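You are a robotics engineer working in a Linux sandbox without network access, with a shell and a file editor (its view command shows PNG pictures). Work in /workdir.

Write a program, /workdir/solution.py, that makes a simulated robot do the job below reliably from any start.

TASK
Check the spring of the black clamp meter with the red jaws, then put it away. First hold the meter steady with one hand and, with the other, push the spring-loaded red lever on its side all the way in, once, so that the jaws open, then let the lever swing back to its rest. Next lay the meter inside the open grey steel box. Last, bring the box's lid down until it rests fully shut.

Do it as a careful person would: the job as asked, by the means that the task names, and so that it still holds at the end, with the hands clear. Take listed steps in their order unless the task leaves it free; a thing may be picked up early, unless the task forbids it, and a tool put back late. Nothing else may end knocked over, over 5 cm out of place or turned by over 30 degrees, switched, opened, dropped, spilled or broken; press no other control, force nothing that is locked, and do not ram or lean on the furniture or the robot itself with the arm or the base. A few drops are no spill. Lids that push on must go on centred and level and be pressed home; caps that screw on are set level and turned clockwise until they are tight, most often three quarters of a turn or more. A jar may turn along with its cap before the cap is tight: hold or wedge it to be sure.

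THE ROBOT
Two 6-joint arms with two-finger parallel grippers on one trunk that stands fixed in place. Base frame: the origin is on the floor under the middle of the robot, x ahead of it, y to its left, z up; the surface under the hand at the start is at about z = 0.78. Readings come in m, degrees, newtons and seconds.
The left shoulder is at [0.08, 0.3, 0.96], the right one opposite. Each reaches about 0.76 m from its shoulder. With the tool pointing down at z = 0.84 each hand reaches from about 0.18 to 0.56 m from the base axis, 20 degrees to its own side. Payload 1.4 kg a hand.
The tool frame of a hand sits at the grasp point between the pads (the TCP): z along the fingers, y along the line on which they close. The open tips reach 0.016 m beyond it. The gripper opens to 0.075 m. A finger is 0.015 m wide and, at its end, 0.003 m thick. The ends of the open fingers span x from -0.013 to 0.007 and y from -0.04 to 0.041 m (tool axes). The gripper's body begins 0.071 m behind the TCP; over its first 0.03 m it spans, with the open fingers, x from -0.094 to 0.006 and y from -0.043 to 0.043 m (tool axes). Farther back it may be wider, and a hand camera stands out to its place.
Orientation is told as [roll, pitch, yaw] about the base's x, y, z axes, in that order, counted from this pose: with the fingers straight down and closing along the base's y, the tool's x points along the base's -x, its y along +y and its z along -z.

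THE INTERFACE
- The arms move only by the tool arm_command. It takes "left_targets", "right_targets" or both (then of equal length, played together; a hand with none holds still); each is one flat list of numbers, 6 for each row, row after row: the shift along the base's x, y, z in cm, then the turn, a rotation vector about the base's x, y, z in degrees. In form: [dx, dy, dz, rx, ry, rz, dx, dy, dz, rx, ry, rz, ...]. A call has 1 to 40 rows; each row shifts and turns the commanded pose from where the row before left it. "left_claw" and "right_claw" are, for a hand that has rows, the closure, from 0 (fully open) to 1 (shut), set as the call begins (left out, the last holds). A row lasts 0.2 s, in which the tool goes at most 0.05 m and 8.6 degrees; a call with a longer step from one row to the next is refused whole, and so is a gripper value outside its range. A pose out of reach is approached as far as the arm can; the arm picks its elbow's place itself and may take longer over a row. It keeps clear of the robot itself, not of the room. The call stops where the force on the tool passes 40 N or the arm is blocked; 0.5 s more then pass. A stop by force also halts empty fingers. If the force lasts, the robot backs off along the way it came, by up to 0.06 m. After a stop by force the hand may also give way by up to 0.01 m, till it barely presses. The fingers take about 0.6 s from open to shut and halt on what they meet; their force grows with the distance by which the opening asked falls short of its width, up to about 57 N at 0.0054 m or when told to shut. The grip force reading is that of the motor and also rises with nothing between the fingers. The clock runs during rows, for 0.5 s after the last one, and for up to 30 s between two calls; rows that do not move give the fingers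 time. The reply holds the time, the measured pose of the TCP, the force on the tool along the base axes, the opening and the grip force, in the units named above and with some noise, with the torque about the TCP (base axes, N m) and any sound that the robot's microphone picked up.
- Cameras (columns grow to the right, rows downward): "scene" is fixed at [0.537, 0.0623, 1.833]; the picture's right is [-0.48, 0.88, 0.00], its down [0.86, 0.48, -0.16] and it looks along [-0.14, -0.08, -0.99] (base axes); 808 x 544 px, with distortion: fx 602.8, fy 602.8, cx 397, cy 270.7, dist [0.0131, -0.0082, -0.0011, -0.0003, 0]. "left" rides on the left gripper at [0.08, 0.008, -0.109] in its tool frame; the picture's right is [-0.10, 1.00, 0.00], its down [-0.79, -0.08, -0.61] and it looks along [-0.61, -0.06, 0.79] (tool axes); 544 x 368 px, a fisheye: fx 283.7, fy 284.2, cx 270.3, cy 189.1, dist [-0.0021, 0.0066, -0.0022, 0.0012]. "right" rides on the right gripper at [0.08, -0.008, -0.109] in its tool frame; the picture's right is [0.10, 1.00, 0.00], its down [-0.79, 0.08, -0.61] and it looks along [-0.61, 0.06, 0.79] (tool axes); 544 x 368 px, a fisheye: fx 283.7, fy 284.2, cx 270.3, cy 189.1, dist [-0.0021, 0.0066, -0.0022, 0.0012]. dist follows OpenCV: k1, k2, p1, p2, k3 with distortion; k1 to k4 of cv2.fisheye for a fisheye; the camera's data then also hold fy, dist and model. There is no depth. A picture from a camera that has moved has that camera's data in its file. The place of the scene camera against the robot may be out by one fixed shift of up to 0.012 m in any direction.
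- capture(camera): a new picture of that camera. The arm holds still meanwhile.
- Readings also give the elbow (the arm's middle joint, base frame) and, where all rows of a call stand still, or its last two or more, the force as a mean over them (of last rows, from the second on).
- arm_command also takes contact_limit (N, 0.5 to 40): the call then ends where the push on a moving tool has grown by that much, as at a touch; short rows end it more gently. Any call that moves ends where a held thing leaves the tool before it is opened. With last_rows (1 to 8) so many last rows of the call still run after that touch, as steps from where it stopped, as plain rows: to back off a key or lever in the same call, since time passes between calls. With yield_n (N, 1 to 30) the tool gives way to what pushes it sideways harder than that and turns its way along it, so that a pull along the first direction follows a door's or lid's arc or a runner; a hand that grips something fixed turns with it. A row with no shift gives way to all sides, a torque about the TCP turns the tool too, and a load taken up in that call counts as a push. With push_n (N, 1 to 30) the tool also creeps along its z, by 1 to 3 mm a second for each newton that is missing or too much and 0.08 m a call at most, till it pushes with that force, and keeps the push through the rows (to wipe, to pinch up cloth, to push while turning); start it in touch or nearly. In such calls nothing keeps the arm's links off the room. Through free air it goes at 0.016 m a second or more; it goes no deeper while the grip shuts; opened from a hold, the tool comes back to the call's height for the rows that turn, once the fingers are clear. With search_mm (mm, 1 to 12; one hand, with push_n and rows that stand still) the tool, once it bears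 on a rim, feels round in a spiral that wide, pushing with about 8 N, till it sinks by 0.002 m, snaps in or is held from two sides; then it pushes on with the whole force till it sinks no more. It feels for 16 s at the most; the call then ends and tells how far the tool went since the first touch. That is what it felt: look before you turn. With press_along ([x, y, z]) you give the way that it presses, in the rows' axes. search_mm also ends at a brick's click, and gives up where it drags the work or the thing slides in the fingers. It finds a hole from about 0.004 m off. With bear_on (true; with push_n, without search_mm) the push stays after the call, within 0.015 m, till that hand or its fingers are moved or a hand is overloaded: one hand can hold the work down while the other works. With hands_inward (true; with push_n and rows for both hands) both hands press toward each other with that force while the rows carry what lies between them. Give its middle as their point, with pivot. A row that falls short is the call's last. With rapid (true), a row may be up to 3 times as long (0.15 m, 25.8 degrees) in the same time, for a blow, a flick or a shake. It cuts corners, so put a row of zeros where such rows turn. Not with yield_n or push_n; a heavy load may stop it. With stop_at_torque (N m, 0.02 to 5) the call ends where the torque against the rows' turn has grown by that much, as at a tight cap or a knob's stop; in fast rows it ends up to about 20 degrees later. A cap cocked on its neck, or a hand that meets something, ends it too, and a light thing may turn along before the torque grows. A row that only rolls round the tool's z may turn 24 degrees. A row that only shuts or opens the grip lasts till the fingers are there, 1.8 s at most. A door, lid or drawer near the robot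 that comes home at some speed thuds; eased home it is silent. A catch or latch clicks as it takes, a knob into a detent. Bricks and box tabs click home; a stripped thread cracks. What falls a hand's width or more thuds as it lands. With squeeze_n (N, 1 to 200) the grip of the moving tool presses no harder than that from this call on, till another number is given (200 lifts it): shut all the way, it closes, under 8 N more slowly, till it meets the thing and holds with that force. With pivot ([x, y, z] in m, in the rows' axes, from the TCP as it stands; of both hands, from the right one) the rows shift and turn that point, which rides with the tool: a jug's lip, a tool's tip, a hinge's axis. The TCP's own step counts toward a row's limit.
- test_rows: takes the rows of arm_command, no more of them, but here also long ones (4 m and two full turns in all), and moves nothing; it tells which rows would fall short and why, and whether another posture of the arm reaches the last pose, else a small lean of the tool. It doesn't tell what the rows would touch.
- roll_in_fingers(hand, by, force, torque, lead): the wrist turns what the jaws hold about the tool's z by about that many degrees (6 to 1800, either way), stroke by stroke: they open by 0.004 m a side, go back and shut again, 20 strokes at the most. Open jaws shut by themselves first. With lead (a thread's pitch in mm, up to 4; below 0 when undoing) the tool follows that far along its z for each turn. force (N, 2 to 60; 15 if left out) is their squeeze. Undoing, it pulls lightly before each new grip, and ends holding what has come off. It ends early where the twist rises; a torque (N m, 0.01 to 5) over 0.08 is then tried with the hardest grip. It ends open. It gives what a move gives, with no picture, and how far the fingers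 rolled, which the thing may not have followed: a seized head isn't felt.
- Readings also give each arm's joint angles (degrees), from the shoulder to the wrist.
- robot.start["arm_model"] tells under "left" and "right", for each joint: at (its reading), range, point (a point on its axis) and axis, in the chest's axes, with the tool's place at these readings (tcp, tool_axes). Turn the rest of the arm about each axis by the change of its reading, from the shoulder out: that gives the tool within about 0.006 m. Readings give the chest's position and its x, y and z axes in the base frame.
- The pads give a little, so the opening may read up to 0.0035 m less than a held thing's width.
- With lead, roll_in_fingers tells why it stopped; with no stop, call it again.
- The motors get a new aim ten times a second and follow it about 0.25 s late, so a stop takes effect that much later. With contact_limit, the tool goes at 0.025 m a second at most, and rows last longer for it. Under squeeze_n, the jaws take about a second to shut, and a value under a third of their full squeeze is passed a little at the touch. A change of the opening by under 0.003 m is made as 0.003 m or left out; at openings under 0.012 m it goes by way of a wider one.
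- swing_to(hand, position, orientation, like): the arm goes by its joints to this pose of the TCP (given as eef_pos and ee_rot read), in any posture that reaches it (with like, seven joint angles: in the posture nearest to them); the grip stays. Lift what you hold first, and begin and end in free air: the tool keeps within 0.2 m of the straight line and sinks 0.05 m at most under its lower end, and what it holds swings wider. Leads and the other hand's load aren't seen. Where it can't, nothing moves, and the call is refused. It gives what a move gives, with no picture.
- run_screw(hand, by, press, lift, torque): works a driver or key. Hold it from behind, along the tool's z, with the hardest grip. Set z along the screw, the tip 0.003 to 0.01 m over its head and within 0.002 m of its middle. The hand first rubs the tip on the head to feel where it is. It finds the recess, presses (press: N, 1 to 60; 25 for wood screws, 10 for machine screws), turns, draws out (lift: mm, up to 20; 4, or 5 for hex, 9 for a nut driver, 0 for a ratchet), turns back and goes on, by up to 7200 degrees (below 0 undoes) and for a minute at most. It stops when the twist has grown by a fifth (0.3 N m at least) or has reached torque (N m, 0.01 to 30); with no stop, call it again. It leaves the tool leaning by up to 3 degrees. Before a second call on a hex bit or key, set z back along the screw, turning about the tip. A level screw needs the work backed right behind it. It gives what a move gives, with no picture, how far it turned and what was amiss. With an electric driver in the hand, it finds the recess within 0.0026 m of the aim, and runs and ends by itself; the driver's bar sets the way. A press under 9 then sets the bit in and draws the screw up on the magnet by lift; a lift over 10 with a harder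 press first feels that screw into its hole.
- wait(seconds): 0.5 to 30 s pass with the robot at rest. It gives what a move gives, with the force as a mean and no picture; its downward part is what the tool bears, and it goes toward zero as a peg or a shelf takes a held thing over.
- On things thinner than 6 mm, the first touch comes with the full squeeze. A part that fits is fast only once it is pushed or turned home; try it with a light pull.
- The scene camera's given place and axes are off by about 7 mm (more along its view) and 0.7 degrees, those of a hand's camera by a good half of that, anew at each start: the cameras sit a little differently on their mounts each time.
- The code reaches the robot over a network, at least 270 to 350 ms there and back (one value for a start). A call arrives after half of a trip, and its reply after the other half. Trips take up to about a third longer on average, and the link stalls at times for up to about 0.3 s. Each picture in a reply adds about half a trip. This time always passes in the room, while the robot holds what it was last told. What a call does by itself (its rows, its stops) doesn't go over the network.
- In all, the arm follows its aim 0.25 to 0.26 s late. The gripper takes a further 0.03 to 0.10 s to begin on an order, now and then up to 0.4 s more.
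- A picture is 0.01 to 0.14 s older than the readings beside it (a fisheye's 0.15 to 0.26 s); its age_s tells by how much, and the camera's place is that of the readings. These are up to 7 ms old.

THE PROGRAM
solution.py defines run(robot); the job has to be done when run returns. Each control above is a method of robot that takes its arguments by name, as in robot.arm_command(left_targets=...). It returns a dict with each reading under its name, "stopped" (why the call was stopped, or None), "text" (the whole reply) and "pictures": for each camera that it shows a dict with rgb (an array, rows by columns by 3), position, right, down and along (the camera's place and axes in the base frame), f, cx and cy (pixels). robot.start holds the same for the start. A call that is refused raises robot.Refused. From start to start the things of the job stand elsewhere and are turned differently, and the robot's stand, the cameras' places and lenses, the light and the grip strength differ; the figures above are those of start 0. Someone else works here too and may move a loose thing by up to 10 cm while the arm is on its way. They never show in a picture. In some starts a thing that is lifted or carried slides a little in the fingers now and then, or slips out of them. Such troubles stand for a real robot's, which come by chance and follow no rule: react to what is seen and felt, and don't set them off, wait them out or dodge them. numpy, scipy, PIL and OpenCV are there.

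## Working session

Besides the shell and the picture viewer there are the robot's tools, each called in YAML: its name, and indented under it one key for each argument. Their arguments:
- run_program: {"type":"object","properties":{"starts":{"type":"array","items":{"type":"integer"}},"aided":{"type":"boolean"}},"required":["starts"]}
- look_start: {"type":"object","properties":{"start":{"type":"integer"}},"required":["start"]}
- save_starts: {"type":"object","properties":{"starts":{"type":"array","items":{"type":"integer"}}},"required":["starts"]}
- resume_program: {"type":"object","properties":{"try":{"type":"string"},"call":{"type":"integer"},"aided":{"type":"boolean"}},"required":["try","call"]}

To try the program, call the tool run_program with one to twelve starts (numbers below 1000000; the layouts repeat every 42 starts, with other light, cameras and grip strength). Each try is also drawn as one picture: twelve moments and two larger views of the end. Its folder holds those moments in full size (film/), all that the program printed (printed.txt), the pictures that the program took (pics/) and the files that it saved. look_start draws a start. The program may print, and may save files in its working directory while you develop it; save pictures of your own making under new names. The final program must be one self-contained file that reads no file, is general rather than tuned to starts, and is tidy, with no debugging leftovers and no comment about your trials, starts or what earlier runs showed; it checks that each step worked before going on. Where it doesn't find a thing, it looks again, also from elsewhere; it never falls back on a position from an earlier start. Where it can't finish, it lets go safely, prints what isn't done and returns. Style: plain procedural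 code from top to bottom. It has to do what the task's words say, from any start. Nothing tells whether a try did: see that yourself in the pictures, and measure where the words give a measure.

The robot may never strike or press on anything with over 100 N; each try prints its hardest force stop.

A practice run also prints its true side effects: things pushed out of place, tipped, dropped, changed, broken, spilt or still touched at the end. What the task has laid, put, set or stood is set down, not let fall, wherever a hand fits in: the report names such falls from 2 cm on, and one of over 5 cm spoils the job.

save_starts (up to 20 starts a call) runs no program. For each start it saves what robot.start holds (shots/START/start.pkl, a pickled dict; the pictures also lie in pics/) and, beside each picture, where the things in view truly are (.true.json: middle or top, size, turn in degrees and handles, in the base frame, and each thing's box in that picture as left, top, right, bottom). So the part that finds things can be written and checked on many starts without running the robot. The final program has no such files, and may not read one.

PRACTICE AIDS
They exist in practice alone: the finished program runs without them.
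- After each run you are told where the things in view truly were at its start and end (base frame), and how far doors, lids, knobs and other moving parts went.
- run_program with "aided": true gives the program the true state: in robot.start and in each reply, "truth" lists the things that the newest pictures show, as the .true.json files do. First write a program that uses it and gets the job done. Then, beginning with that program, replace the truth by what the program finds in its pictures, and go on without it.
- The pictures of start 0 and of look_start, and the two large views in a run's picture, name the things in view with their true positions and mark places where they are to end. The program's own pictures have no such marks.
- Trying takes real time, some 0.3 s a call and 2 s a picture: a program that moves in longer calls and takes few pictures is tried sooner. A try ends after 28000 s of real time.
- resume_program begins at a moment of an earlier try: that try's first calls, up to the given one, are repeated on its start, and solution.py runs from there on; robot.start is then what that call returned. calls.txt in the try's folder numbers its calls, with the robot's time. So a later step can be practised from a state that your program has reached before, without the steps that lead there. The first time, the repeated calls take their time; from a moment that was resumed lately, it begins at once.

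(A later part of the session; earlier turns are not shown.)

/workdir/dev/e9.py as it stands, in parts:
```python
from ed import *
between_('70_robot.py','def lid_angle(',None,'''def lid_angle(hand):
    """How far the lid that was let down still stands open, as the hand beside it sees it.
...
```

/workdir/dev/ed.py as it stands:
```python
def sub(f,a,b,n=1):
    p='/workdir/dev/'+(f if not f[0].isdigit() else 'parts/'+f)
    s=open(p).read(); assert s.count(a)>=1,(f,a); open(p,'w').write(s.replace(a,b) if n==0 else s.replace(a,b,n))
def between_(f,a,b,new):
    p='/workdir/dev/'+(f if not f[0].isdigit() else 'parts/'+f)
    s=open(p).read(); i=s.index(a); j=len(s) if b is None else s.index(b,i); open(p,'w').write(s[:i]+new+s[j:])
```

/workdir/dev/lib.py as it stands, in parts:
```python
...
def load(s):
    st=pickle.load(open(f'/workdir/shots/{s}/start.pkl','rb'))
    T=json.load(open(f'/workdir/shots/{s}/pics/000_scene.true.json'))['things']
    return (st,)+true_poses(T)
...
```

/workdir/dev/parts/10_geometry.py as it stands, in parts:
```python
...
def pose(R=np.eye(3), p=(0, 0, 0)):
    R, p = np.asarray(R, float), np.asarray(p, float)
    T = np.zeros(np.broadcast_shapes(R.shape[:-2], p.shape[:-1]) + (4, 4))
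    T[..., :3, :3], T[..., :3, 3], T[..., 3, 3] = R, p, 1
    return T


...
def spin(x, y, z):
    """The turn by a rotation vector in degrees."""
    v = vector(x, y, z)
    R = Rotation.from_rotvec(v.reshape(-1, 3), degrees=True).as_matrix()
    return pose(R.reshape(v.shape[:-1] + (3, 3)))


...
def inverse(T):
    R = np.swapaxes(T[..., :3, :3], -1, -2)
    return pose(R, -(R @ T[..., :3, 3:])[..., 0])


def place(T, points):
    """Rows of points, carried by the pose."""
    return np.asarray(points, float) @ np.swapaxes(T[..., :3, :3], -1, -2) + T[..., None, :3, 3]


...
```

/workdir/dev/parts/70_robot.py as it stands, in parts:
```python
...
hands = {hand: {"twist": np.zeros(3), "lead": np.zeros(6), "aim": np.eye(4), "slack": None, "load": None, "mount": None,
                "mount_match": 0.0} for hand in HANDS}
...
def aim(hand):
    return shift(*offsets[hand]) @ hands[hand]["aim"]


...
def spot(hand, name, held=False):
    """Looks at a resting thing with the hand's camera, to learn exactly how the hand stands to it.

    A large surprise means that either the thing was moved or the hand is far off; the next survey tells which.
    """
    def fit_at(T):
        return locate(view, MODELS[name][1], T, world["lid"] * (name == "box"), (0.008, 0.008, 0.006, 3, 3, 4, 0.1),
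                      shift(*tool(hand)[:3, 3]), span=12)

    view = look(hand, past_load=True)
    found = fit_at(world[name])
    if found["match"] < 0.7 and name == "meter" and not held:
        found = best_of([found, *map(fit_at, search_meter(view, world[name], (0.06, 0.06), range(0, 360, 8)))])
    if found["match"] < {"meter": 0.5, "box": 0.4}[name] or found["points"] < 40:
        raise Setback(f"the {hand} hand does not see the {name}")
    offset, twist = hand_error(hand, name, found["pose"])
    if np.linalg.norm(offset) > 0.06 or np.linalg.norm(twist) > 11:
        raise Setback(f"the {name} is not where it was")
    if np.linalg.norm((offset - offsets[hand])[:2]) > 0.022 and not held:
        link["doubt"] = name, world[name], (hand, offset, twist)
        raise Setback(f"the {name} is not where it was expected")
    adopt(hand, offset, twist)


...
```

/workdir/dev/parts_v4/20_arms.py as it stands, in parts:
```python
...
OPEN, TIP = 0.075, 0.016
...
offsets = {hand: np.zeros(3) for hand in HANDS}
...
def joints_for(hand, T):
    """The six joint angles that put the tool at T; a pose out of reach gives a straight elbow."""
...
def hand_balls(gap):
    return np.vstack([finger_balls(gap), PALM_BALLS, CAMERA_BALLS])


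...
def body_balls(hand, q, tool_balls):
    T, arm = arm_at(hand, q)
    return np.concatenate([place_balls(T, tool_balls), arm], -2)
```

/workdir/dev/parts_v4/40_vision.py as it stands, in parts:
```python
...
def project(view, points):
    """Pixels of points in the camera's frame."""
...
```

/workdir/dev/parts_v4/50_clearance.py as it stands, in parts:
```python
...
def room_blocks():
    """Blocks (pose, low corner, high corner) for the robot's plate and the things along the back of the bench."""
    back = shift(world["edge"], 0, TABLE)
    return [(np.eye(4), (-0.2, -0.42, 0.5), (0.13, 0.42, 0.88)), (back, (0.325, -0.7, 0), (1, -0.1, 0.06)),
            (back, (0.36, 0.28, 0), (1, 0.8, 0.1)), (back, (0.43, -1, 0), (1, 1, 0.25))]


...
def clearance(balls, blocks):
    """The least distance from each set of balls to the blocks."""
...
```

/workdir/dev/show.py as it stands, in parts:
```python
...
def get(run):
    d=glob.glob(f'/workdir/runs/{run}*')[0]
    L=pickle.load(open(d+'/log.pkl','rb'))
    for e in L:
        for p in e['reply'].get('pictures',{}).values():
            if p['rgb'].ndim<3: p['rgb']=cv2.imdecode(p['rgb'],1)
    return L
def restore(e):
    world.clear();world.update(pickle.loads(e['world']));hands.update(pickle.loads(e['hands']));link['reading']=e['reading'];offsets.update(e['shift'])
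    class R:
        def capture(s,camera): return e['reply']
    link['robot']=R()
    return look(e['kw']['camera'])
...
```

```bash
cd /workdir/dev; awk '/== lid/{f=1} f{print; n++} n>32{exit}' ../runs/037_start28/trace.txt | cut -c1-150
```

```text
== lid ('left', 10, 12)
118 t219 l 29  [414.5 247.  987.8] F [-1.2  0.8 -1.8] gap 74.9 
119 cap left lever -0.0 lid 105.0 M (629 143 799 y-61) 0 B (615 133 780 y109) 0
  adopt left offset [ 7.9  2.8 -8.2] twist [ 4.1  4.5 -2.1] mount 0.99
  fit 119 box 0.53/79 a105.0 mv35 n1
120 t221 l 4  [416.1 230.2 979.7] F [-0.1  2.   1.2] gap 74.9 
121 cap left lever -0.0 lid 105.0 M (629 143 799 y-61) 0 B (615 133 780 y109) 0
  !! spot the left hand does not see the box
  fit 121 box 0.36/81 a105.0 mv29 n1
  !! next_move the left hand does not see the box
122 t224 l 9  [ 349.9  297.1 1008.4] F [-0.8 -2.4 -2.1] gap 74.9 
123 t230 l 26  [238.5 552.6 947.8] F [-2.3 -2.9 -1.5] gap 74.9 
124 cap scene lever -0.0 lid 105.0 M (629 143 799 y-61) 0 B (615 133 780 y109) 0
  fit 124 box 0.86/232 a105.0 mv97 n1
  survey missing [] edge 0.404 (628 139 799 y-61) (617 129 780 y109)
125 cap scene lever -0.0 lid 105.0 M (629 143 799 y-61) 0 B (615 133 780 y109) 0
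  fit 125 meter 0.96/213 a-0.0 mv64 n1
  survey missing [] edge 0.404 (627 140 799 y-61) (617 129 780 y109)
== lid ('left', 12, 12)
126 t239 l 28  [418.4 248.1 947.7] F [-3.  -1.   1.4] gap 74.9 
127 cap left lever -0.0 lid 105.0 M (629 143 799 y-61) 0 B (615 133 780 y109) 0
  adopt left offset [ 6.5  2.1 -8.4] twist [ 3.8  4.9 -2.3] mount 0.99
  fit 127 box 0.53/112 a105.0 mv48 n1
128 t241 l 3  [427.2 236.1 946. ] F [-2.9  0.1  2.1] gap 74.9 
129 cap left lever -0.0 lid 105.0 M (629 143 799 y-61) 0 B (615 133 780 y109) 0
  adopt left offset [ 7.   1.3 -8.8] twist [ 1.9  5.5 -3. ] mount 0.99
  fit 129 box 0.65/111 a105.0 mv60 n1
130 t243 l 2  [427.2 237.3 947.2] F [-2.6 -3.2 -1.1] gap 74.9 
131 t246 l 13  [456.  188.2 931.4] F [-2.8  0.6  1.4] gap 74.9 
132 t251 l 21  [584.6 231.  886.8] F [-7.5 -1.3  0.7] gap 74.9 
133 cap left lever -0.0 lid 8.3 M (629 143 799 y-61) 0 B (615 133 780 y109) 0
  fit 133 box 0.76/107 a8.9 mv68 n3
  lidangle 8.9 true 8.3 offset [ 7.2 -8.1 -6.6]
```

```bash
cd /workdir/dev; python show.py 037_start28 119 121 127
```

```text
(no output)
```

View /workdir/view/c1.png

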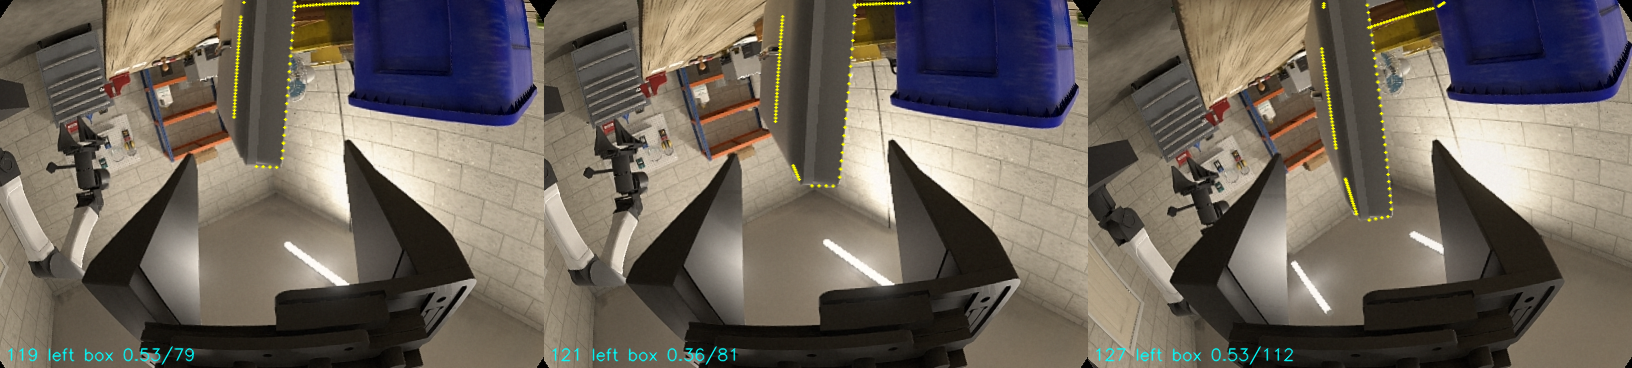

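```bash
cd /workdir/dev; python - <<'EOF'
from ed import *
sub('70_robot.py','"box": 0.4}','"box": 0.3}')
EOF
python build.py debug.py; cat > /workdir/dev/brief.sh <<'EOF'
#!/bin/bash
cd /workdir/runs; for d in $1*; do echo "## $d"; grep "angle\|==\|!!\|blocked\|reach\|stopped" $d/trace.txt | sed 's/pusher at//; s/offset.*//; s/ stops so far.*//' | cut -c1-${2:-150}; done
EOF
chmod +x brief.sh
```

```text
(no output)
```

run_program:
  starts: [59,5,8,14,21,23,26,35,39,2]
  aided: true

```text
start 59: the program ran to its end; ended at 318 s after 160 calls; force stops 0; side effects: none; picture: runs/038_start59/film.png
truly, at the start (base frame, m): clamp meter middle [0.541, -0.233, 0.795], turned -170.0 degrees; clamp meter jaw lever middle [0.491, -0.215, 0.795], turned to -0.0 degrees (shut 0.0, open 24.0); cash box top [0.576, 0.144, 0.784], turned 30.0 degrees; cash box lid middle [0.511, 0.257, 0.914], turned to 105.0 degrees (shut 0.0, open 105.0); cash box middle [0.576, 0.144, 0.806], turned 30.0 degrees; bit case latch middle [0.792, -0.461, 0.825], turned to -0.0 degrees (shut 0.0, open 100.0)
truly, at the end (base frame, m): clamp meter middle [0.577, 0.145, 0.799], turned 29.0 degrees; clamp meter jaw lever middle [0.63, 0.144, 0.799], turned to -0.0 degrees (shut 0.0, open 24.0); cash box top [0.576, 0.144, 0.784], turned 30.0 degrees; cash box lid middle [0.577, 0.142, 0.856], turned to -0.0 degrees (shut 0.0, open 105.0)
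truly, parts that move: clamp meter jaw lever turns from 0 (shut) to 24 (open) degrees: -0 at the start, -0 to 24 on the way, -0 at the end; cash box lid turns from 0 (shut) to 105 (open) degrees: 105 at the start, -0 to 105 on the way, -0 at the end; bit case latch turns from 0 (shut) to 100 (open) degrees: -0 at the start, -0 to -0 on the way, -0 at the end; bit case lid turns from 0 (shut) to 100 (open) degrees: -0 at the start, -0 to -0 on the way, -0 at the end; inner red case latch turns from 0 (shut) to 110 (open) degrees: 0 at the start, 0 to 0 on the way, 0 at the end
Setback: the meter is not where it was
Done: the spring is checked and the meter is shut in the box.

start 5: the program ran to its end; ended at 262 s after 124 calls; force stops 0; side effects: none; picture: runs/038_start5/film.png
truly, at the start (base frame, m): clamp meter middle [0.382, -0.101, 0.795], turned -9.0 degrees; clamp meter jaw lever middle [0.423, -0.134, 0.795], turned to -0.0 degrees (shut 0.0, open 24.0); cash box top [0.504, 0.213, 0.784], turned 59.0 degrees; cash box lid middle [0.392, 0.279, 0.914], turned to 105.0 degrees (shut 0.0, open 105.0); bit case latch middle [0.642, -0.361, 0.825], turned to -0.0 degrees (shut 0.0, open 100.0); cash box middle [0.504, 0.213, 0.806], turned 59.0 degrees; bit case lid middle [0.764, -0.347, 0.835], turned to -0.0 degrees (shut 0.0, open 100.0); wooden bit case middle [0.76, -0.348, 0.804], turned -83.0 degrees; inner red case latch middle [0.691, 0.476, 0.864], turned to 0.0 degrees (shut 0.0, open 110.0); grinding point middle [0.815, -0.248, 0.813], turned -83.0 degrees; grinding point middle [0.818, -0.266, 0.813], turned -83.0 degrees; grinding point middle [0.813, -0.23, 0.813], turned -84.0 degrees; grinding point middle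 [0.82, -0.284, 0.813], turned -83.0 degrees; grinding point middle [0.824, -0.321, 0.813], turned -83.0 degrees; grinding point middle [0.826, -0.339, 0.813], turned -83.0 degrees; grinding point middle [0.828, -0.357, 0.813], turned -83.0 degrees
truly, at the end (base frame, m): clamp meter middle [0.505, 0.209, 0.799], turned -121.0 degrees; clamp meter jaw lever middle [0.459, 0.183, 0.799], turned to -0.0 degrees (shut 0.0, open 24.0); cash box top [0.504, 0.213, 0.784], turned 59.0 degrees; cash box lid middle [0.506, 0.212, 0.856], turned to -0.0 degrees (shut 0.0, open 105.0)
truly, parts that move: clamp meter jaw lever turns from 0 (shut) to 24 (open) degrees: -0 at the start, -0 to 24 on the way, -0 at the end; cash box lid turns from 0 (shut) to 105 (open) degrees: 105 at the start, -0 to 105 on the way, -0 at the end; bit case latch turns from 0 (shut) to 100 (open) degrees: -0 at the start, -0 to -0 on the way, -0 at the end; bit case lid turns from 0 (shut) to 100 (open) degrees: -0 at the start, -0 to -0 on the way, -0 at the end; inner red case latch turns from 0 (shut) to 110 (open) degrees: 0 at the start, 0 to 0 on the way, 0 at the end; carton bottom flap turns from -100 (shut) to 30 (open) degrees: 0.1 at the start, 0.1 to 0.1 on the way, 0.1 at the end; carton end flap turns from -70 (shut) to 40 (open) degrees: -0.1 at the start, -0.1 to -0.1 on the way, -0.1 at the end; carton top flap turns from -60 (shut) to 65 (open) degrees: 0 at the start, 0 to 0 on the way, 0 at the end
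Done: the spring is checked and the meter is shut in the box.

start 8: the program ran to its end; ended at 288 s after 149 calls; force stops 0; side effects: none; picture: runs/038_start8/film.png
truly, at the start (base frame, m): clamp meter middle [0.493, -0.23, 0.795], turned 11.0 degrees; clamp meter jaw lever middle [0.543, -0.247, 0.795], turned to -0.0 degrees (shut 0.0, open 24.0); cash box top [0.533, 0.132, 0.784], turned 122.0 degrees; cash box lid middle [0.423, 0.062, 0.914], turned to 105.0 degrees (shut 0.0, open 105.0); cash box middle [0.533, 0.132, 0.806], turned 122.0 degrees; bit case latch middle [0.692, -0.461, 0.825], turned to -0.0 degrees (shut 0.0, open 100.0); bit case lid middle [0.814, -0.447, 0.835], turned to -0.0 degrees (shut 0.0, open 100.0)
truly, at the end (base frame, m): clamp meter middle [0.533, 0.139, 0.799], turned -58.0 degrees; cash box lid middle [0.535, 0.133, 0.856], turned to -0.0 degrees (shut 0.0, open 105.0)
truly, parts that move: clamp meter jaw lever turns from 0 (shut) to 24 (open) degrees: -0 at the start, -0 to 24 on the way, -0 at the end; cash box lid turns from 0 (shut) to 105 (open) degrees: 105 at the start, -0 to 105 on the way, -0 at the end; bit case latch turns from 0 (shut) to 100 (open) degrees: -0 at the start, -0 to -0 on the way, -0 at the end; bit case lid turns from 0 (shut) to 100 (open) degrees: -0 at the start, -0 to -0 on the way, -0 at the end; inner red case latch turns from 0 (shut) to 110 (open) degrees: 0 at the start, 0 to 0 on the way, 0 at the end; red case lid turns from 0 (shut) to 100 (open) degrees: -0 at the start, -0 to -0 on the way, -0 at the end
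Done: the spring is checked and the meter is shut in the box.

start 14: the program ran to its end; ended at 250 s after 126 calls; force stops 0; side effects: none; picture: runs/038_start14/film.png
truly, at the start (base frame, m): clamp meter middle [0.597, -0.147, 0.795], turned -34.0 degrees; clamp meter jaw lever middle [0.621, -0.194, 0.795], turned to -0.0 degrees (shut 0.0, open 24.0); cash box top [0.564, 0.138, 0.784], turned -7.0 degrees; cash box lid middle [0.58, 0.267, 0.914], turned to 105.0 degrees (shut 0.0, open 105.0); cash box middle [0.564, 0.138, 0.806], turned -7.0 degrees; bit case latch middle [0.692, -0.411, 0.825], turned to -0.0 degrees (shut 0.0, open 100.0); bit case lid middle [0.814, -0.397, 0.835], turned to -0.0 degrees (shut 0.0, open 100.0); wooden bit case middle [0.81, -0.398, 0.804], turned -83.0 degrees
truly, at the end (base frame, m): clamp meter middle [0.565, 0.142, 0.799], turned -7.0 degrees; cash box lid middle [0.563, 0.136, 0.856], turned to -0.0 degrees (shut 0.0, open 105.0)
truly, parts that move: clamp meter jaw lever turns from 0 (shut) to 24 (open) degrees: -0 at the start, -0 to 24 on the way, -0 at the end; cash box lid turns from 0 (shut) to 105 (open) degrees: 105 at the start, -0 to 105 on the way, -0 at the end; bit case latch turns from 0 (shut) to 100 (open) degrees: -0 at the start, -0 to -0 on the way, -0 at the end; bit case lid turns from 0 (shut) to 100 (open) degrees: -0 at the start, -0 to -0 on the way, -0 at the end; inner red case latch turns from 0 (shut) to 110 (open) degrees: 0 at the start, 0 to 0 on the way, 0 at the end; carton end flap turns from -70 (shut) to 40 (open) degrees: -0.1 at the start, -0.1 to -0.1 on the way, -0.1 at the end; carton bottom flap turns from -100 (shut) to 30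 (open) degrees: 0.1 at the start, 0.1 to 0.1 on the way, 0.1 at the end; carton top flap turns from -60 (shut) to 65 (open) degrees: 0 at the start, 0 to 0 on the way, 0 at the end
Done: the spring is checked and the meter is shut in the box.

start 21: the program ran to its end; ended at 239 s after 121 calls; force stops 0; side effects: none; picture: runs/038_start21/film.png
truly, at the start (base frame, m): clamp meter middle [0.389, -0.3, 0.795], turned 112.0 degrees; clamp meter jaw lever middle [0.396, -0.248, 0.795], turned to -0.0 degrees (shut 0.0, open 24.0); cash box top [0.48, 0.165, 0.784], turned -99.0 degrees; cash box lid middle [0.608, 0.145, 0.914], turned to 105.0 degrees (shut 0.0, open 105.0); cash box middle [0.48, 0.165, 0.806], turned -99.0 degrees; bit case latch middle [0.592, -0.411, 0.825], turned to -0.0 degrees (shut 0.0, open 100.0); inner red case latch middle [0.641, 0.426, 0.864], turned to 0.0 degrees (shut 0.0, open 110.0); bit case lid middle [0.714, -0.397, 0.835], turned to -0.0 degrees (shut 0.0, open 100.0); wooden bit case middle [0.71, -0.398, 0.804], turned -83.0 degrees; grinding point middle [0.763, -0.28, 0.813], turned -84.0 degrees; grinding point middle [0.765, -0.298, 0.813], turned -83.0 degrees; grinding point middle [0.768, -0.316, 0.813], turned -83.0 degrees; grinding point middle [0.77, -0.334, 0.813], turned -83.0 degrees; grinding point middle [0.774, -0.371, 0.813], turned -83.0 degrees; grinding point middle [0.776, -0.389, 0.813], turned -83.0 degrees; grinding point middle [0.778, -0.407, 0.813], turned -83.0 degrees
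truly, at the end (base frame, m): clamp meter middle [0.479, 0.167, 0.799], turned 81.0 degrees; clamp meter jaw lever middle [0.512, 0.209, 0.799], turned to -0.0 degrees (shut 0.0, open 24.0); cash box lid middle [0.478, 0.165, 0.856], turned to -0.0 degrees (shut 0.0, open 105.0); bit case latch middle [0.592, -0.411, 0.825], turned to -0.0 degrees (shut 0.0, open 100.0); inner red case latch middle [0.641, 0.426, 0.864], turned to 0.0 degrees (shut 0.0, open 110.0)
truly, parts that move: clamp meter jaw lever turns from 0 (shut) to 24 (open) degrees: -0 at the start, -0 to 24 on the way, -0 at the end; cash box lid turns from 0 (shut) to 105 (open) degrees: 105 at the start, -0 to 105 on the way, -0 at the end; bit case latch turns from 0 (shut) to 100 (open) degrees: -0 at the start, -0 to -0 on the way, -0 at the end; inner red case latch turns from 0 (shut) to 110 (open) degrees: 0 at the start, 0 to 0 on the way, 0 at the end; bit case lid turns from 0 (shut) to 100 (open) degrees: -0 at the start, -0 to -0 on the way, -0 at the end; outer red case latch turns from 0 (shut) to 110 (open) degrees: 0 at the start, 0 to 0 on the way, 0 at the end; carton end flap turns from -70 (shut) to 40 (open) degrees: -0.1 at the start, -0.1 to -0.1 on the way, -0.1 at the end; carton bottom flap turns from -100 (shut) to 30 (open) degrees: 0.1 at the start, 0.1 to 0.1 on the way, 0.1 at the end
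Done: the spring is checked and the meter is shut in the box.

start 23: the program ran to its end; ended at 247 s after 120 calls; force stops 0; side effects: none; picture: runs/038_start23/film.png
truly, at the start (base frame, m): clamp meter middle [0.465, -0.07, 0.795], turned 46.0 degrees; clamp meter jaw lever middle [0.516, -0.055, 0.795], turned to -0.0 degrees (shut 0.0, open 24.0); cash box top [0.357, 0.235, 0.784], turned -73.0 degrees; cash box lid middle [0.481, 0.274, 0.914], turned to 105.0 degrees (shut 0.0, open 105.0); cash box middle [0.357, 0.235, 0.806], turned -73.0 degrees; bit case latch middle [0.592, -0.361, 0.825], turned to -0.0 degrees (shut 0.0, open 100.0); bit case lid middle [0.714, -0.347, 0.835], turned to -0.0 degrees (shut 0.0, open 100.0); wooden bit case middle [0.71, -0.348, 0.804], turned -83.0 degrees; grinding point middle [0.768, -0.266, 0.813], turned -83.0 degrees; grinding point middle [0.765, -0.248, 0.813], turned -83.0 degrees; grinding point middle [0.77, -0.284, 0.813], turned -83.0 degrees; grinding point middle [0.763, -0.23, 0.813], turned -84.0 degrees; grinding point middle [0.774, -0.321, 0.813], turned -83.0 degrees; grinding point middle [0.776, -0.339, 0.813], turned -83.0 degrees; grinding point middle [0.778, -0.357, 0.813], turned -83.0 degrees; inner red case latch middle [0.641, 0.476, 0.864], turned to 0.0 degrees (shut 0.0, open 110.0)
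truly, at the end (base frame, m): cash box lid middle [0.355, 0.234, 0.856], turned to -0.0 degrees (shut 0.0, open 105.0); cash box middle [0.357, 0.235, 0.806], turned -73.0 degrees; inner red case latch middle [0.641, 0.476, 0.864], turned to 0.0 degrees (shut 0.0, open 110.0); bit case latch middle [0.592, -0.361, 0.825], turned to -0.0 degrees (shut 0.0, open 100.0); outer red case latch middle [0.636, 0.735, 0.864], turned to 0.0 degrees (shut 0.0, open 110.0)
truly, parts that move: clamp meter jaw lever turns from 0 (shut) to 24 (open) degrees: -0 at the start, -0 to 24 on the way, -0 at the end; cash box lid turns from 0 (shut) to 105 (open) degrees: 105 at the start, -0 to 105 on the way, -0 at the end; bit case latch turns from 0 (shut) to 100 (open) degrees: -0 at the start, -0 to -0 on the way, -0 at the end; bit case lid turns from 0 (shut) to 100 (open) degrees: -0 at the start, -0 to -0 on the way, -0 at the end; inner red case latch turns from 0 (shut) to 110 (open) degrees: 0 at the start, 0 to 0 on the way, 0 at the end; outer red case latch turns from 0 (shut) to 110 (open) degrees: 0 at the start, 0 to 0 on the way, 0 at the end; carton end flap turns from -70 (shut) to 40 (open) degrees: -0.1 at the start, -0.1 to -0.1 on the way, -0.1 at the end; carton bottom flap turns from -100 (shut) to 30 (open) degrees: 0.1 at the start, 0.1 to 0.1 on the way, 0.1 at the end
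Done: the spring is checked and the meter is shut in the box.

start 26: the program ran to its end; ended at 353 s after 159 calls; force stops 0; side effects: none; picture: runs/038_start26/film.png
truly, at the start (base frame, m): clamp meter middle [0.368, -0.184, 0.795], turned 87.0 degrees; clamp meter jaw lever middle [0.396, -0.14, 0.795], turned to -0.0 degrees (shut 0.0, open 24.0); cash box top [0.357, 0.232, 0.784], turned -107.0 degrees; cash box lid middle [0.481, 0.194, 0.914], turned to 105.0 degrees (shut 0.0, open 105.0); cash box middle [0.357, 0.232, 0.806], turned -107.0 degrees; bit case latch middle [0.592, -0.411, 0.825], turned to -0.0 degrees (shut 0.0, open 100.0); inner red case latch middle [0.641, 0.426, 0.864], turned to 0.0 degrees (shut 0.0, open 110.0); bit case lid middle [0.714, -0.397, 0.835], turned to -0.0 degrees (shut 0.0, open 100.0); wooden bit case middle [0.71, -0.398, 0.804], turned -83.0 degrees; grinding point middle [0.763, -0.28, 0.813], turned -84.0 degrees; grinding point middle [0.765, -0.298, 0.813], turned -83.0 degrees; grinding point middle [0.768, -0.316, 0.813], turned -83.0 degrees; grinding point middle [0.77, -0.334, 0.813], turned -83.0 degrees; grinding point middle [0.774, -0.371, 0.813], turned -83.0 degrees; grinding point middle [0.776, -0.389, 0.813], turned -83.0 degrees; grinding point middle [0.778, -0.407, 0.813], turned -83.0 degrees
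truly, at the end (base frame, m): clamp meter middle [0.362, 0.234, 0.799], turned -107.0 degrees; clamp meter jaw lever middle [0.323, 0.198, 0.799], turned to -0.0 degrees (shut 0.0, open 24.0); cash box lid middle [0.355, 0.233, 0.856], turned to -0.0 degrees (shut 0.0, open 105.0); cash box middle [0.357, 0.232, 0.806], turned -107.0 degrees; bit case latch middle [0.592, -0.411, 0.825], turned to -0.0 degrees (shut 0.0, open 100.0); inner red case latch middle [0.641, 0.426, 0.864], turned to 0.0 degrees (shut 0.0, open 110.0)
truly, parts that move: clamp meter jaw lever turns from 0 (shut) to 24 (open) degrees: -0 at the start, -0 to 24 on the way, -0 at the end; cash box lid turns from 0 (shut) to 105 (open) degrees: 105 at the start, -0 to 105 on the way, -0 at the end; bit case latch turns from 0 (shut) to 100 (open) degrees: -0 at the start, -0 to -0 on the way, -0 at the end; inner red case latch turns from 0 (shut) to 110 (open) degrees: 0 at the start, 0 to 0 on the way, 0 at the end; bit case lid turns from 0 (shut) to 100 (open) degrees: -0 at the start, -0 to -0 on the way, -0 at the end; outer red case latch turns from 0 (shut) to 110 (open) degrees: 0 at the start, 0 to 0 on the way, 0 at the end; carton end flap turns from -70 (shut) to 40 (open) degrees: -0.1 at the start, -0.1 to -0.1 on the way, -0.1 at the end; carton bottom flap turns from -100 (shut) to 30 (open) degrees: 0.1 at the start, 0.1 to 0.1 on the way, 0.1 at the end
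Setback: the meter is not where it was
Setback: the robot stopped (stopped in row 6 (left hand): the held thing left the tool; the commanded pose is now the measured one)
Setback: the meter is not between the fingers
Done: the spring is checked and the meter is shut in the box.

start 35: the program ran to its end; ended at 239 s after 124 calls; force stops 0; side effects: none; picture: runs/038_start35/film.png
truly, at the start (base frame, m): clamp meter middle [0.537, -0.287, 0.795], turned 152.0 degrees; clamp meter jaw lever middle [0.509, -0.243, 0.795], turned to -0.0 degrees (shut 0.0, open 24.0); cash box top [0.566, 0.192, 0.784], turned -100.0 degrees; cash box lid middle [0.694, 0.169, 0.914], turned to 105.0 degrees (shut 0.0, open 105.0); cash box middle [0.566, 0.192, 0.806], turned -100.0 degrees; bit case latch middle [0.692, -0.411, 0.825], turned to -0.0 degrees (shut 0.0, open 100.0); inner red case latch middle [0.741, 0.426, 0.864], turned to 0.0 degrees (shut 0.0, open 110.0); bit case lid middle [0.814, -0.397, 0.835], turned to -0.0 degrees (shut 0.0, open 100.0); wooden bit case middle [0.81, -0.398, 0.804], turned -83.0 degrees
truly, at the end (base frame, m): clamp meter middle [0.57, 0.185, 0.799], turned -120.0 degrees; clamp meter jaw lever middle [0.524, 0.159, 0.799], turned to -0.0 degrees (shut 0.0, open 24.0); cash box top [0.567, 0.194, 0.784], turned -100.0 degrees; cash box lid middle [0.564, 0.194, 0.856], turned to -0.0 degrees (shut 0.0, open 105.0)
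truly, parts that move: clamp meter jaw lever turns from 0 (shut) to 24 (open) degrees: -0 at the start, -0 to 24 on the way, -0 at the end; cash box lid turns from 0 (shut) to 105 (open) degrees: 105 at the start, -0 to 105 on the way, -0 at the end; bit case latch turns from 0 (shut) to 100 (open) degrees: -0 at the start, -0 to -0 on the way, -0 at the end; inner red case latch turns from 0 (shut) to 110 (open) degrees: 0 at the start, 0 to 0 on the way, 0 at the end; bit case lid turns from 0 (shut) to 100 (open) degrees: -0 at the start, -0 to -0 on the way, -0 at the end; carton end flap turns from -70 (shut) to 40 (open) degrees: -0.1 at the start, -0.1 to -0.1 on the way, -0.1 at the end; carton bottom flap turns from -100 (shut) to 30 (open) degrees: 0.1 at the start, 0.1 to 0.1 on the way, 0.1 at the end; carton top flap turns from -60 (shut) to 65 (open) degrees: 0 at the start, 0 to 0 on the way, 0 at the end
Done: the spring is checked and the meter is shut in the box.

start 39: the program ran to its end; ended at 385 s after 194 calls; force stops 0; side effects: none; picture: runs/038_start39/film.png
truly, at the start (base frame, m): clamp meter middle [0.411, -0.275, 0.795], turned 164.0 degrees; clamp meter jaw lever middle [0.375, -0.237, 0.795], turned to -0.0 degrees (shut 0.0, open 24.0); cash box top [0.416, 0.055, 0.784], turned 37.0 degrees; cash box lid middle [0.337, 0.159, 0.914], turned to 105.0 degrees (shut 0.0, open 105.0); cash box middle [0.416, 0.055, 0.806], turned 37.0 degrees; bit case lid middle [0.714, -0.397, 0.835], turned to -0.0 degrees (shut 0.0, open 100.0); wooden bit case middle [0.71, -0.398, 0.804], turned -83.0 degrees; inner red case latch middle [0.641, 0.426, 0.864], turned to 0.0 degrees (shut 0.0, open 110.0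)
truly, at the end (base frame, m): clamp meter middle [0.413, 0.053, 0.799], turned 37.0 degrees; clamp meter jaw lever middle [0.466, 0.059, 0.799], turned to -0.0 degrees (shut 0.0, open 24.0); cash box top [0.416, 0.055, 0.784], turned 37.0 degrees; cash box lid middle [0.417, 0.054, 0.856], turned to -0.0 degrees (shut 0.0, open 105.0); bit case latch middle [0.592, -0.411, 0.825], turned to -0.0 degrees (shut 0.0, open 100.0); outer red case latch middle [0.636, 0.685, 0.864], turned to 0.0 degrees (shut 0.0, open 110.0); inner red case latch middle [0.641, 0.426, 0.864], turned to 0.0 degrees (shut 0.0, open 110.0)
truly, parts that move: clamp meter jaw lever turns from 0 (shut) to 24 (open) degrees: -0 at the start, -0 to 24 on the way, -0 at the end; cash box lid turns from 0 (shut) to 105 (open) degrees: 105 at the start, -0 to 105 on the way, -0 at the end; bit case lid turns from 0 (shut) to 100 (open) degrees: -0 at the start, -0 to -0 on the way, -0 at the end; inner red case latch turns from 0 (shut) to 110 (open) degrees: 0 at the start, 0 to 0 on the way, 0 at the end; outer red case latch turns from 0 (shut) to 110 (open) degrees: 0 at the start, 0 to 0 on the way, 0 at the end; bit case latch turns from 0 (shut) to 100 (open) degrees: -0 at the start, -0 to -0 on the way, -0 at the end; carton end flap turns from -70 (shut) to 40 (open) degrees: -0.1 at the start, -0.1 to -0.1 on the way, -0.1 at the end; carton bottom flap turns from -100 (shut) to 30 (open) degrees: 0.1 at the start, 0.1 to 0.1 on the way, 0.1 at the end
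Setback: the left hand cannot reach that far
Setback: the right hand cannot reach that far
Done: the spring is checked and the meter is shut in the box.

start 2: the program ran to its end; ended at 261 s after 117 calls; force stops 0; side effects: none; picture: runs/038_start2/film.png
truly, at the start (base frame, m): clamp meter middle [0.4, -0.275, 0.795], turned 75.0 degrees; clamp meter jaw lever middle [0.437, -0.237, 0.795], turned to -0.0 degrees (shut 0.0, open 24.0); cash box top [0.448, 0.069, 0.784], turned -11.0 degrees; cash box lid middle [0.473, 0.197, 0.914], turned to 105.0 degrees (shut 0.0, open 105.0); cash box middle [0.448, 0.069, 0.806], turned -11.0 degrees; bit case latch middle [0.642, -0.411, 0.825], turned to -0.0 degrees (shut 0.0, open 100.0); bit case lid middle [0.764, -0.397, 0.835], turned to -0.0 degrees (shut 0.0, open 100.0); wooden bit case middle [0.76, -0.398, 0.804], turned -83.0 degrees; grinding point middle [0.813, -0.28, 0.813], turned -84.0 degrees; grinding point middle [0.815, -0.298, 0.813], turned -83.0 degrees; grinding point middle [0.818, -0.316, 0.813], turned -83.0 degrees; grinding point middle [0.82, -0.334, 0.813], turned -83.0 degrees; grinding point middle [0.824, -0.371, 0.813], turned -83.0 degrees; grinding point middle [0.826, -0.389, 0.813], turned -83.0 degrees; grinding point middle [0.828, -0.407, 0.813], turned -83.0 degrees
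truly, at the end (base frame, m): clamp meter middle [0.45, 0.077, 0.799], turned -11.0 degrees; clamp meter jaw lever middle [0.489, 0.042, 0.799], turned to -0.0 degrees (shut 0.0, open 24.0); cash box lid middle [0.447, 0.067, 0.856], turned to -0.0 degrees (shut 0.0, open 105.0); bit case latch middle [0.642, -0.411, 0.825], turned to -0.0 degrees (shut 0.0, open 100.0)
truly, parts that move: clamp meter jaw lever turns from 0 (shut) to 24 (open) degrees: -0 at the start, -0 to 24 on the way, -0 at the end; cash box lid turns from 0 (shut) to 105 (open) degrees: 105 at the start, -0 to 105 on the way, -0 at the end; bit case latch turns from 0 (shut) to 100 (open) degrees: -0 at the start, -0 to -0 on the way, -0 at the end; bit case lid turns from 0 (shut) to 100 (open) degrees: -0 at the start, -0 to -0 on the way, -0 at the end; outer red case latch turns from 0 (shut) to 110 (open) degrees: 0 at the start, 0 to 0 on the way, 0 at the end; inner red case latch turns from 0 (shut) to 110 (open) degrees: 0 at the start, 0 to 0 on the way, 0 at the end
Setback: the meter is not where it was
Done: the spring is checked and the meter is shut in the box.
```

```bash
cd /workdir/dev; ./brief.sh 038_start26; ./brief.sh 038_start39 260; grep -h "  angle\|== check" ../runs/038*/trace.txt | sed 's/pusher at//' | awk '/==/{printf "\n%s %s %s %s:", $3,$4,$5,$10} /angle/{printf " %s/%s", $2,$4}'
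```

```text
## 038_start26
== carry right g19 roll0 to (372 -100 795 y15) from (369 -192 795 y87)
  !! spot the meter is not where it was
  !! next_move the meter is not where it was
== carry right g19 roll0 to (372 -100 795 y15) from (314 -199 795 y78)
== check left g12 p34 from (368 -99 795 y15)
  angle 23.4 true 24.0  [ -6.4 -31.    7.8]
  angle 0.1 true -0.0  [  6.  -67.7   7.4]
== carry left g6 roll0 to (352 229 799 y-108) BOX from (368 -97 795 y16)
93 t201 l 40 stopped in row 6 (left hand): the held thing left the tool; the commanded pose is now the measured one [320.2 -99.9 882.8] F [-0.7  0.2  
  !! next_move the robot stopped (stopped in row 6 (left hand): the held thing left the tool; the commanded pose is now the measured one)
== carry left g3 roll0 to (352 229 799 y-108) BOX from (356 -92 795 y23)
  !! check_load the meter is not between the fingers
  !! next_move the meter is not between the fingers
== carry left g19 roll0 to (352 229 799 y-108) BOX from (353 -94 795 y25)
== lid ('right', 10, 12)
  lidangle 4.4 true 4.5 
## 038_start39
== carry right g3 roll0 to (420 -275 795 y90) from (424 -287 795 y163)
== carry right g19 roll0 to (380 -200 795 y0) from (424 -270 795 y91)
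== check left g12 p34 from (378 -205 795 y1)
49 t110 l 40  [211.  463.2 937.7] F [1.7 4.6 2.9] gap 74.9 left hand out of reach, approached as far as the arm can: row 5 (row 5: the arm would meet the robot's body; short by 0.006 m and 1.0 degrees)
  !! next_move the left hand cannot reach that far
== check left g13 p33 from (378 -205 795 y1)
65 t143 l 3  [ 302.4 -199.2  804.8] F [ 0.4 -5.1  4.7] gap 59.8 left hand out of reach, approached as far as the arm can: row 2 (row 2: the arm would meet the robot's body; short by 0.014 m and 2.0 degrees)
74 t158 r 2  [ 373.4 -262.3  802. ] F [ 5.1 -0.7 -2.4] gap 0.0 left hand out of reach, approached as far as the arm can: row 1 (row 1: the arm would meet the robot's body; short by 0.021 m and 3.0 degrees)
75 t159 r 2  [ 373.1 -259.7  801.9] F [ 2.1 -1.1 -0.8] gap 0.0 left hand out of reach, approached as far as the arm can: row 1 (row 1: the arm would meet the robot's body; short by 0.02 m and 3.0 degrees)
76 t160 r 2  [ 373.1 -257.6  802.2] F [ 0.1  0.3 -0.9] gap 0.0 left hand out of reach, approached as far as the arm can: row 1 (row 1: the arm would meet the robot's body; short by 0.019 m and 3.0 degrees)
77 t161 r 2  [ 373.1 -255.1  802.9] F [ 3.  -1.3 -1.9] gap 0.0 left hand out of reach, approached as far as the arm can: row 1 (row 1: the arm would meet the robot's body; short by 0.02 m and 3.0 degrees)
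78 t162 r 2  [ 373.7 -252.2  803.4] F [ 3.6 -0.7 -1.5] gap 0.0 left hand out of reach, approached as far as the arm can: row 1 (row 1: the arm would meet the robot's body; short by 0.022 m and 3.0 degrees)
79 t163 r 2  [ 372.1 -249.9  803.9] F [ 1.6 -0.4 -1.4] gap 0.0 left hand out of reach, approached as far as the arm can: row 1 (row 1: the arm would meet the robot's body; short by 0.021 m and 3.0 degrees)
80 t164 r 2  [ 371.8 -246.5  804. ] F [ 1.9 -1.4 -1.4] gap 0.0 left hand out of reach, approached as far as the arm can: row 1 (row 1: the arm would meet the robot's body; short by 0.02 m and 3.0 degrees)
81 t165 r 2  [ 371.9 -245.6  804.5] F [ 3.9 -1.  -0.4] gap 0.0 left hand out of reach, approached as far as the arm can: row 1 (row 1: the arm would meet the robot's body; short by 0.02 m and 3.0 degrees)
82 t166 r 2  [ 371.6 -245.2  804.8] F [ 3.4 -1.7 -0.9] gap 0.0 left hand out of reach, approached as far as the arm can: row 1 (row 1: the arm would meet the robot's body; short by 0.022 m and 3.0 degrees)
83 t168 r 2  [ 371.4 -244.9  805.1] F [ 2.8 -3.1 -2.2] gap 0.0 left hand out of reach, approached as far as the arm can: row 1 (row 1: the arm would meet the robot's body; short by 0.019 m and 3.0 degrees)
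84 t169 r 2  [ 371.2 -244.6  805. ] F [ 1.4 -2.1 -0.7] gap 0.0 left hand out of reach, approached as far as the arm can: row 1 (row 1: the arm would meet the robot's body; short by 0.019 m and 3.0 degrees)
85 t170 r 2  [ 371.  -244.4  805.1] F [ 2.6 -2.2 -1.6] gap 0.0 left hand out of reach, approached as far as the arm can: row 1 (row 1: the arm would meet the robot's body; short by 0.02 m and 3.0 degrees)
86 t171 r 2  [ 371.1 -243.9  804.9] F [ 2.  -3.7 -0.1] gap 0.0 left hand out of reach, approached as far as the arm can: row 1 (row 1: the arm would meet the robot's body; short by 0.021 m and 3.0 degrees)
87 t172 r 2  [ 370.3 -242.4  804.8] F [ 1.5 -4.8 -0.1] gap 0.0 left hand out of reach, approached as far as the arm can: row 1 (row 1: the arm would meet the robot's body; short by 0.02 m and 3.0 degrees)
88 t173 r 2  [ 369.7 -241.   804.9] F [ 1.8 -3.2  0.2] gap 0.0 left hand out of reach, approached as far as the arm can: row 1 (row 1: the arm would meet the robot's body; short by 0.021 m and 3.0 degrees)
89 t174 r 2  [ 368.8 -239.4  804.8] F [ 3.6 -5.6  0.3] gap 0.0 left hand out of reach, approached as far as the arm can: row 1 (row 1: the arm would meet the robot's body; short by 0.02 m and 3.0 degrees)
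90 t175 r 2  [ 367.8 -237.9  804.5] F [ 1.2 -4.2  0.2] gap 0.0 left hand out of reach, approached as far as the arm can: row 1 (row 1: the arm would meet the robot's body; short by 0.02 m and 3.0 degrees)
91 t176 r 2  [ 367.6 -235.4  804.5] F [ 2.9 -5.2  0.8] gap 0.0 left hand out of reach, approached as far as the arm can: row 1 (row 1: the arm would meet the robot's body; short by 0.021 m and 3.0 degrees)
92 t178 r 2  [ 366.  -232.7  804.6] F [ 4.3 -4.6  1.3] gap 0.0 left hand out of reach, approached as far as the arm can: row 1 (row 1: the arm would meet the robot's body; short by 0.019 m and 3.0 degrees)
93 t179 r 2  [ 365.6 -231.   804.5] F [ 2.4 -6.5  3.2] gap 0.0 left hand out of reach, approached as far as the arm can: row 1 (row 1: the arm would meet the robot's body; short by 0.022 m and 3.0 degrees)
94 t180 r 2  [ 364.8 -227.2  804.9] F [ 2.3 -6.2 -0.8] gap 0.0 left hand out of reach, approached as far as the arm can: row 1 (row 1: the arm would meet the robot's body; short by 0.02 m and 3.0 degrees)
95 t181 r 2  [ 364.5 -224.5  804.5] F [ 1.5 -6.2 -0.2] gap 0.0 left hand out of reach, approached as far as the arm can: row 1 (row 1: the arm would meet the robot's body; short by 0.02 m and 3.0 degrees) heard: t
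96 t182 r 2  [ 364.5 -223.7  804.6] F [ 1.8 -6.1  1. ] gap 0.0 left hand out of reach, approached as far as the arm can: row 1 (row 1: the arm would meet the robot's body; short by 0.019 m and 3.0 degrees)
97 t183 r 12  [ 364.5 -219.8  804.6] F [ 2.4 -8.  -0.3] gap 0.0 left hand out of reach, approached as far as the arm can: row 1 (row 1: the arm would meet the robot's body; short by 0.004 m and 1.0 degrees)
  angle 23.3 true 24.0  [ -4.9 -24.5   8.6]
101 t187 r 12  [ 365.5 -216.5  804.7] F [ 1.  -8.1  1.7] gap 0.0 left hand out of reach, approached as far as the arm can: row 1 (row 1: the arm would meet the robot's body; short by 0.008 m and 1.0 degrees)
  angle 0.1 true -0.0  [  3.1 -69.9   6.8]
== carry right g19 roll0 to (426 42 799 y37) BOX from (380 -201 795 y2)
136 t258 r 17  [472.7  -3.5 900.7] F [ 1.8 -0.2 -4.3] gap 59.8 right hand out of reach, approached as far as the arm can: row 14 (row 14: joint 4 at its end (1 is at the shoulder); short by 0.008 m and 1.0 degrees
  !! next_move the right hand cannot reach that far
== carry right g17 roll0 to (426 42 799 y37) BOX from (380 -201 795 y2)
== lid ('right', 1, 12)
  lidangle 9.5 true 9.9 

left g13 p33 y16): 23.0/24.0 23.0/24.0 0.1/-0.0
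left g12 p34 y15): 23.0/24.0 0.1/-0.0
right g13 p34 y105): 23.4/24.0 0.2/-0.0
right g10 p35 y120): 22.9/24.0 22.8/24.0 0.3/-0.0
left g12 p34 y15): 23.4/24.0 0.1/-0.0
right g6 p23 y135): 22.9/24.0 23.0/24.0 0.1/-0.0
left g12 p34 y1):
left g13 p33 y1): 23.3/24.0 0.1/-0.0
left g9 p35 y-135): 22.6/24.0 22.8/24.0 0.3/-0.0
left g16 p58 y-30): 22.4/24.0 22.3/24.0 -0.6/-0.0
left g16 p55 y-45): 22.3/24.0 22.2/24.0 -0.2/-0.0
```

```bash
cd /workdir/dev; cat > t51.py <<'EOF'
from show import *
np.set_printoptions(precision=0,suppress=True,linewidth=220)
for run in sorted(glob.glob('/workdir/runs/03[6-9]*')+glob.glob('/workdir/runs/0[4-9]*')):
    if not os.path.exists(run+'/log.pkl'): continue
    if len(sys.argv)>1 and not any(a in run for a in sys.argv[1:]): continue
    L=pickle.load(open(run+'/log.pkl','rb'));last=0
    for i,e in enumerate(L):
        m=re.search(r"(\w+) hand out of reach.*?row (\d+).*?\((row.*?;)",e['reply']['text'])
        if not m or e['n']==last+1: last=e['n'] if m else last;continue
        last=e['n'];h=m[1];hands.update(pickle.loads(e['hands']));offsets.update(e['shift']);A=aim(h)
        for j,row in enumerate(np.reshape(e['kw'][h+'_targets'],(-1,6))[:int(m[2])]):
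            A=pose((spin(*row[3:])@A)[:3,:3],A[:3,3]+row[:3]/100)
        q=joints_for(h,A);B=body_balls(h,q,hand_balls(OPEN))-np.r_[offsets[h],0];g=[clearance(b[None],room_blocks()[:1]) for b in B];k=int(np.argmin(g))
        print(run[-11:],e['n'],h,m[3],q,'read',np.delete(e['reply'][h+'_joint angles'],2),'plate gap %.0f'%(1000*g[k]),k-len(B),1000*B[k],'elbow',1000*B[-10])
EOF
python t51.py; python - <<'EOF'
import pickle
st=pickle.load(open('/workdir/shots/0/start.pkl','rb'))
for j in st['arm_model']['left']['joints'] if 'joints' in st['arm_model']['left'] else st['arm_model']['left'].items(): print(j)
EOF
```

```text
036_start24 66 right row 4: the arm would meet the other arm; [ 30.  23. 121.   0.  96. -87.] read [ 32.  24. 124.  11.  87. -84.] plate gap 108 -14 [ 105. -275. 1033.   45.] elbow [ 168. -239. 1203.   45.]
036_start31 63 left row 1: the arm would meet the other arm; [ 41.  71.  49.  47.  75. -23.] read [ 39.  66.  46.  41.  79. -22.] plate gap 60 -14 [132. 238. 985.  45.] elbow [ 264.  123. 1044.   45.]
037_start17 103 left row 2: the arm would meet the other arm; [ 41.  67.  58.  45.  68. -24.] read [ 37.  62.  54.  37.  76. -22.] plate gap 66 -14 [130. 239. 991.  45.] elbow [ 257.  127. 1064.   45.]
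038_start35 64 left row 1: the arm would meet the other arm; [43. 53. 76. 26. 66. 49.] read [38. 53. 75. 23. 75. 47.] plate gap 83 -14 [ 121.  243. 1008.   45.] elbow [ 228.  143. 1120.   45.]
038_start39 49 left row 5: the arm would meet the robot's body; [-39. -39. 146.  36. 100.  -0.] read [-41. -36. 143.  37.  99.  -0.] plate gap 69 -15 [112. 354. 973.  24.] elbow [ -53.  207. 1165.   45.]
038_start39 65 left row 2: the arm would meet the robot's body; [  76.   66.   59.   49.  114. -104.] read [  76.   63.   58.   48.  117. -104.] plate gap 23 -23 [ 181. -188.  899.   32.] elbow [ 123.   46. 1066.   45.]
038_start39 74 left row 1: the arm would meet the robot's body; [  76.   66.   59.   49.  114. -104.] read [  76.   63.   58.   48.  117. -104.] plate gap 23 -23 [ 181. -188.  899.   32.] elbow [ 123.   46. 1066.   45.]
038_start39 101 left row 1: the arm would meet the robot's body; [  76.   65.   59.   49.  115. -104.] read [  76.   63.   58.   50.  118. -101.] plate gap 27 -23 [ 182. -190.  909.   32.] elbow [ 123.   48. 1070.   45.]
038_start39 136 right row 14: joint 4 at its end (1 is at the shoulder); [29. 43. 63. 62. 95. -1.] read [38. 63. 27. 78. 99.  8.] plate gap 93 -14 [ 125. -264. 1018.   45.] elbow [ 235. -204. 1154.   45.]
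('at', [0.23, 7.88, 0.0, 118.17, 53.55, 89.7, -0.08])
('range', [[-148.0, 173.0], [-88.0, 118.0], [0.0, 0.0], [2.0, 175.0], [-88.0, 88.0], [2.0, 178.0], [-118.0, 118.0]])
('point', [[0.06, 0.3, -0.0409], [0.08, 0.2999, 0.0], [0.08, 0.2999, 0.0], [0.1162, 0.2997, 0.2615], [0.3496, 0.2988, 0.1658], [0.3896, 0.2987, 0.0921], [0.3503, 0.2986, 0.0565]])
('axis', [[0.0, 0.0, -1.0], [0.0041, 1.0, 0.0], [0.0, 0.0, 0.0], [0.0041, 1.0, 0.0], [0.0041, 1.0, 0.0], [1.0, -0.0041, 0.0069], [-0.0069, 0.0052, 1.0]])
('slides', [False, False, False, False, False, False, False])
('tcp', [0.3073, 0.2982, -0.0748])
('tool_axes', [[-1.0, 0.0055, -0.0069], [0.0056, 1.0, -0.0052], [0.0069, -0.0052, -1.0]])
```

```bash
cd /workdir/dev; python - <<'EOF'
from show import *
L=get('038_start39');e=[e for e in L if e['n']==100][0];print(e['kw'])
v=restore(e);im=v['rgb'][:,:,::-1].copy()
T,lo,hi=room_blocks()[0]
c=np.array([(lo[0],lo[1],hi[2]),(hi[0],lo[1],hi[2]),(hi[0],hi[1],hi[2]),(lo[0],hi[1],hi[2])])
px=project(v,place(inverse(v['camera']),c));cv2.polylines(im,[px.astype(np.int32)],True,(0,255,0),1)
cv2.imwrite('/workdir/view/c1.png',im)
EOF
ls ../runs/038_start39/film
```

```text
{'camera': 'scene'}
00_0s.png
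01_24s.png
02_50s.png
03_82s.png
04_104s.png
05_133s.png
06_166s.png
07_226s.png
08_267s.png
09_339s.png
10_361s.png
11_385s.png
```

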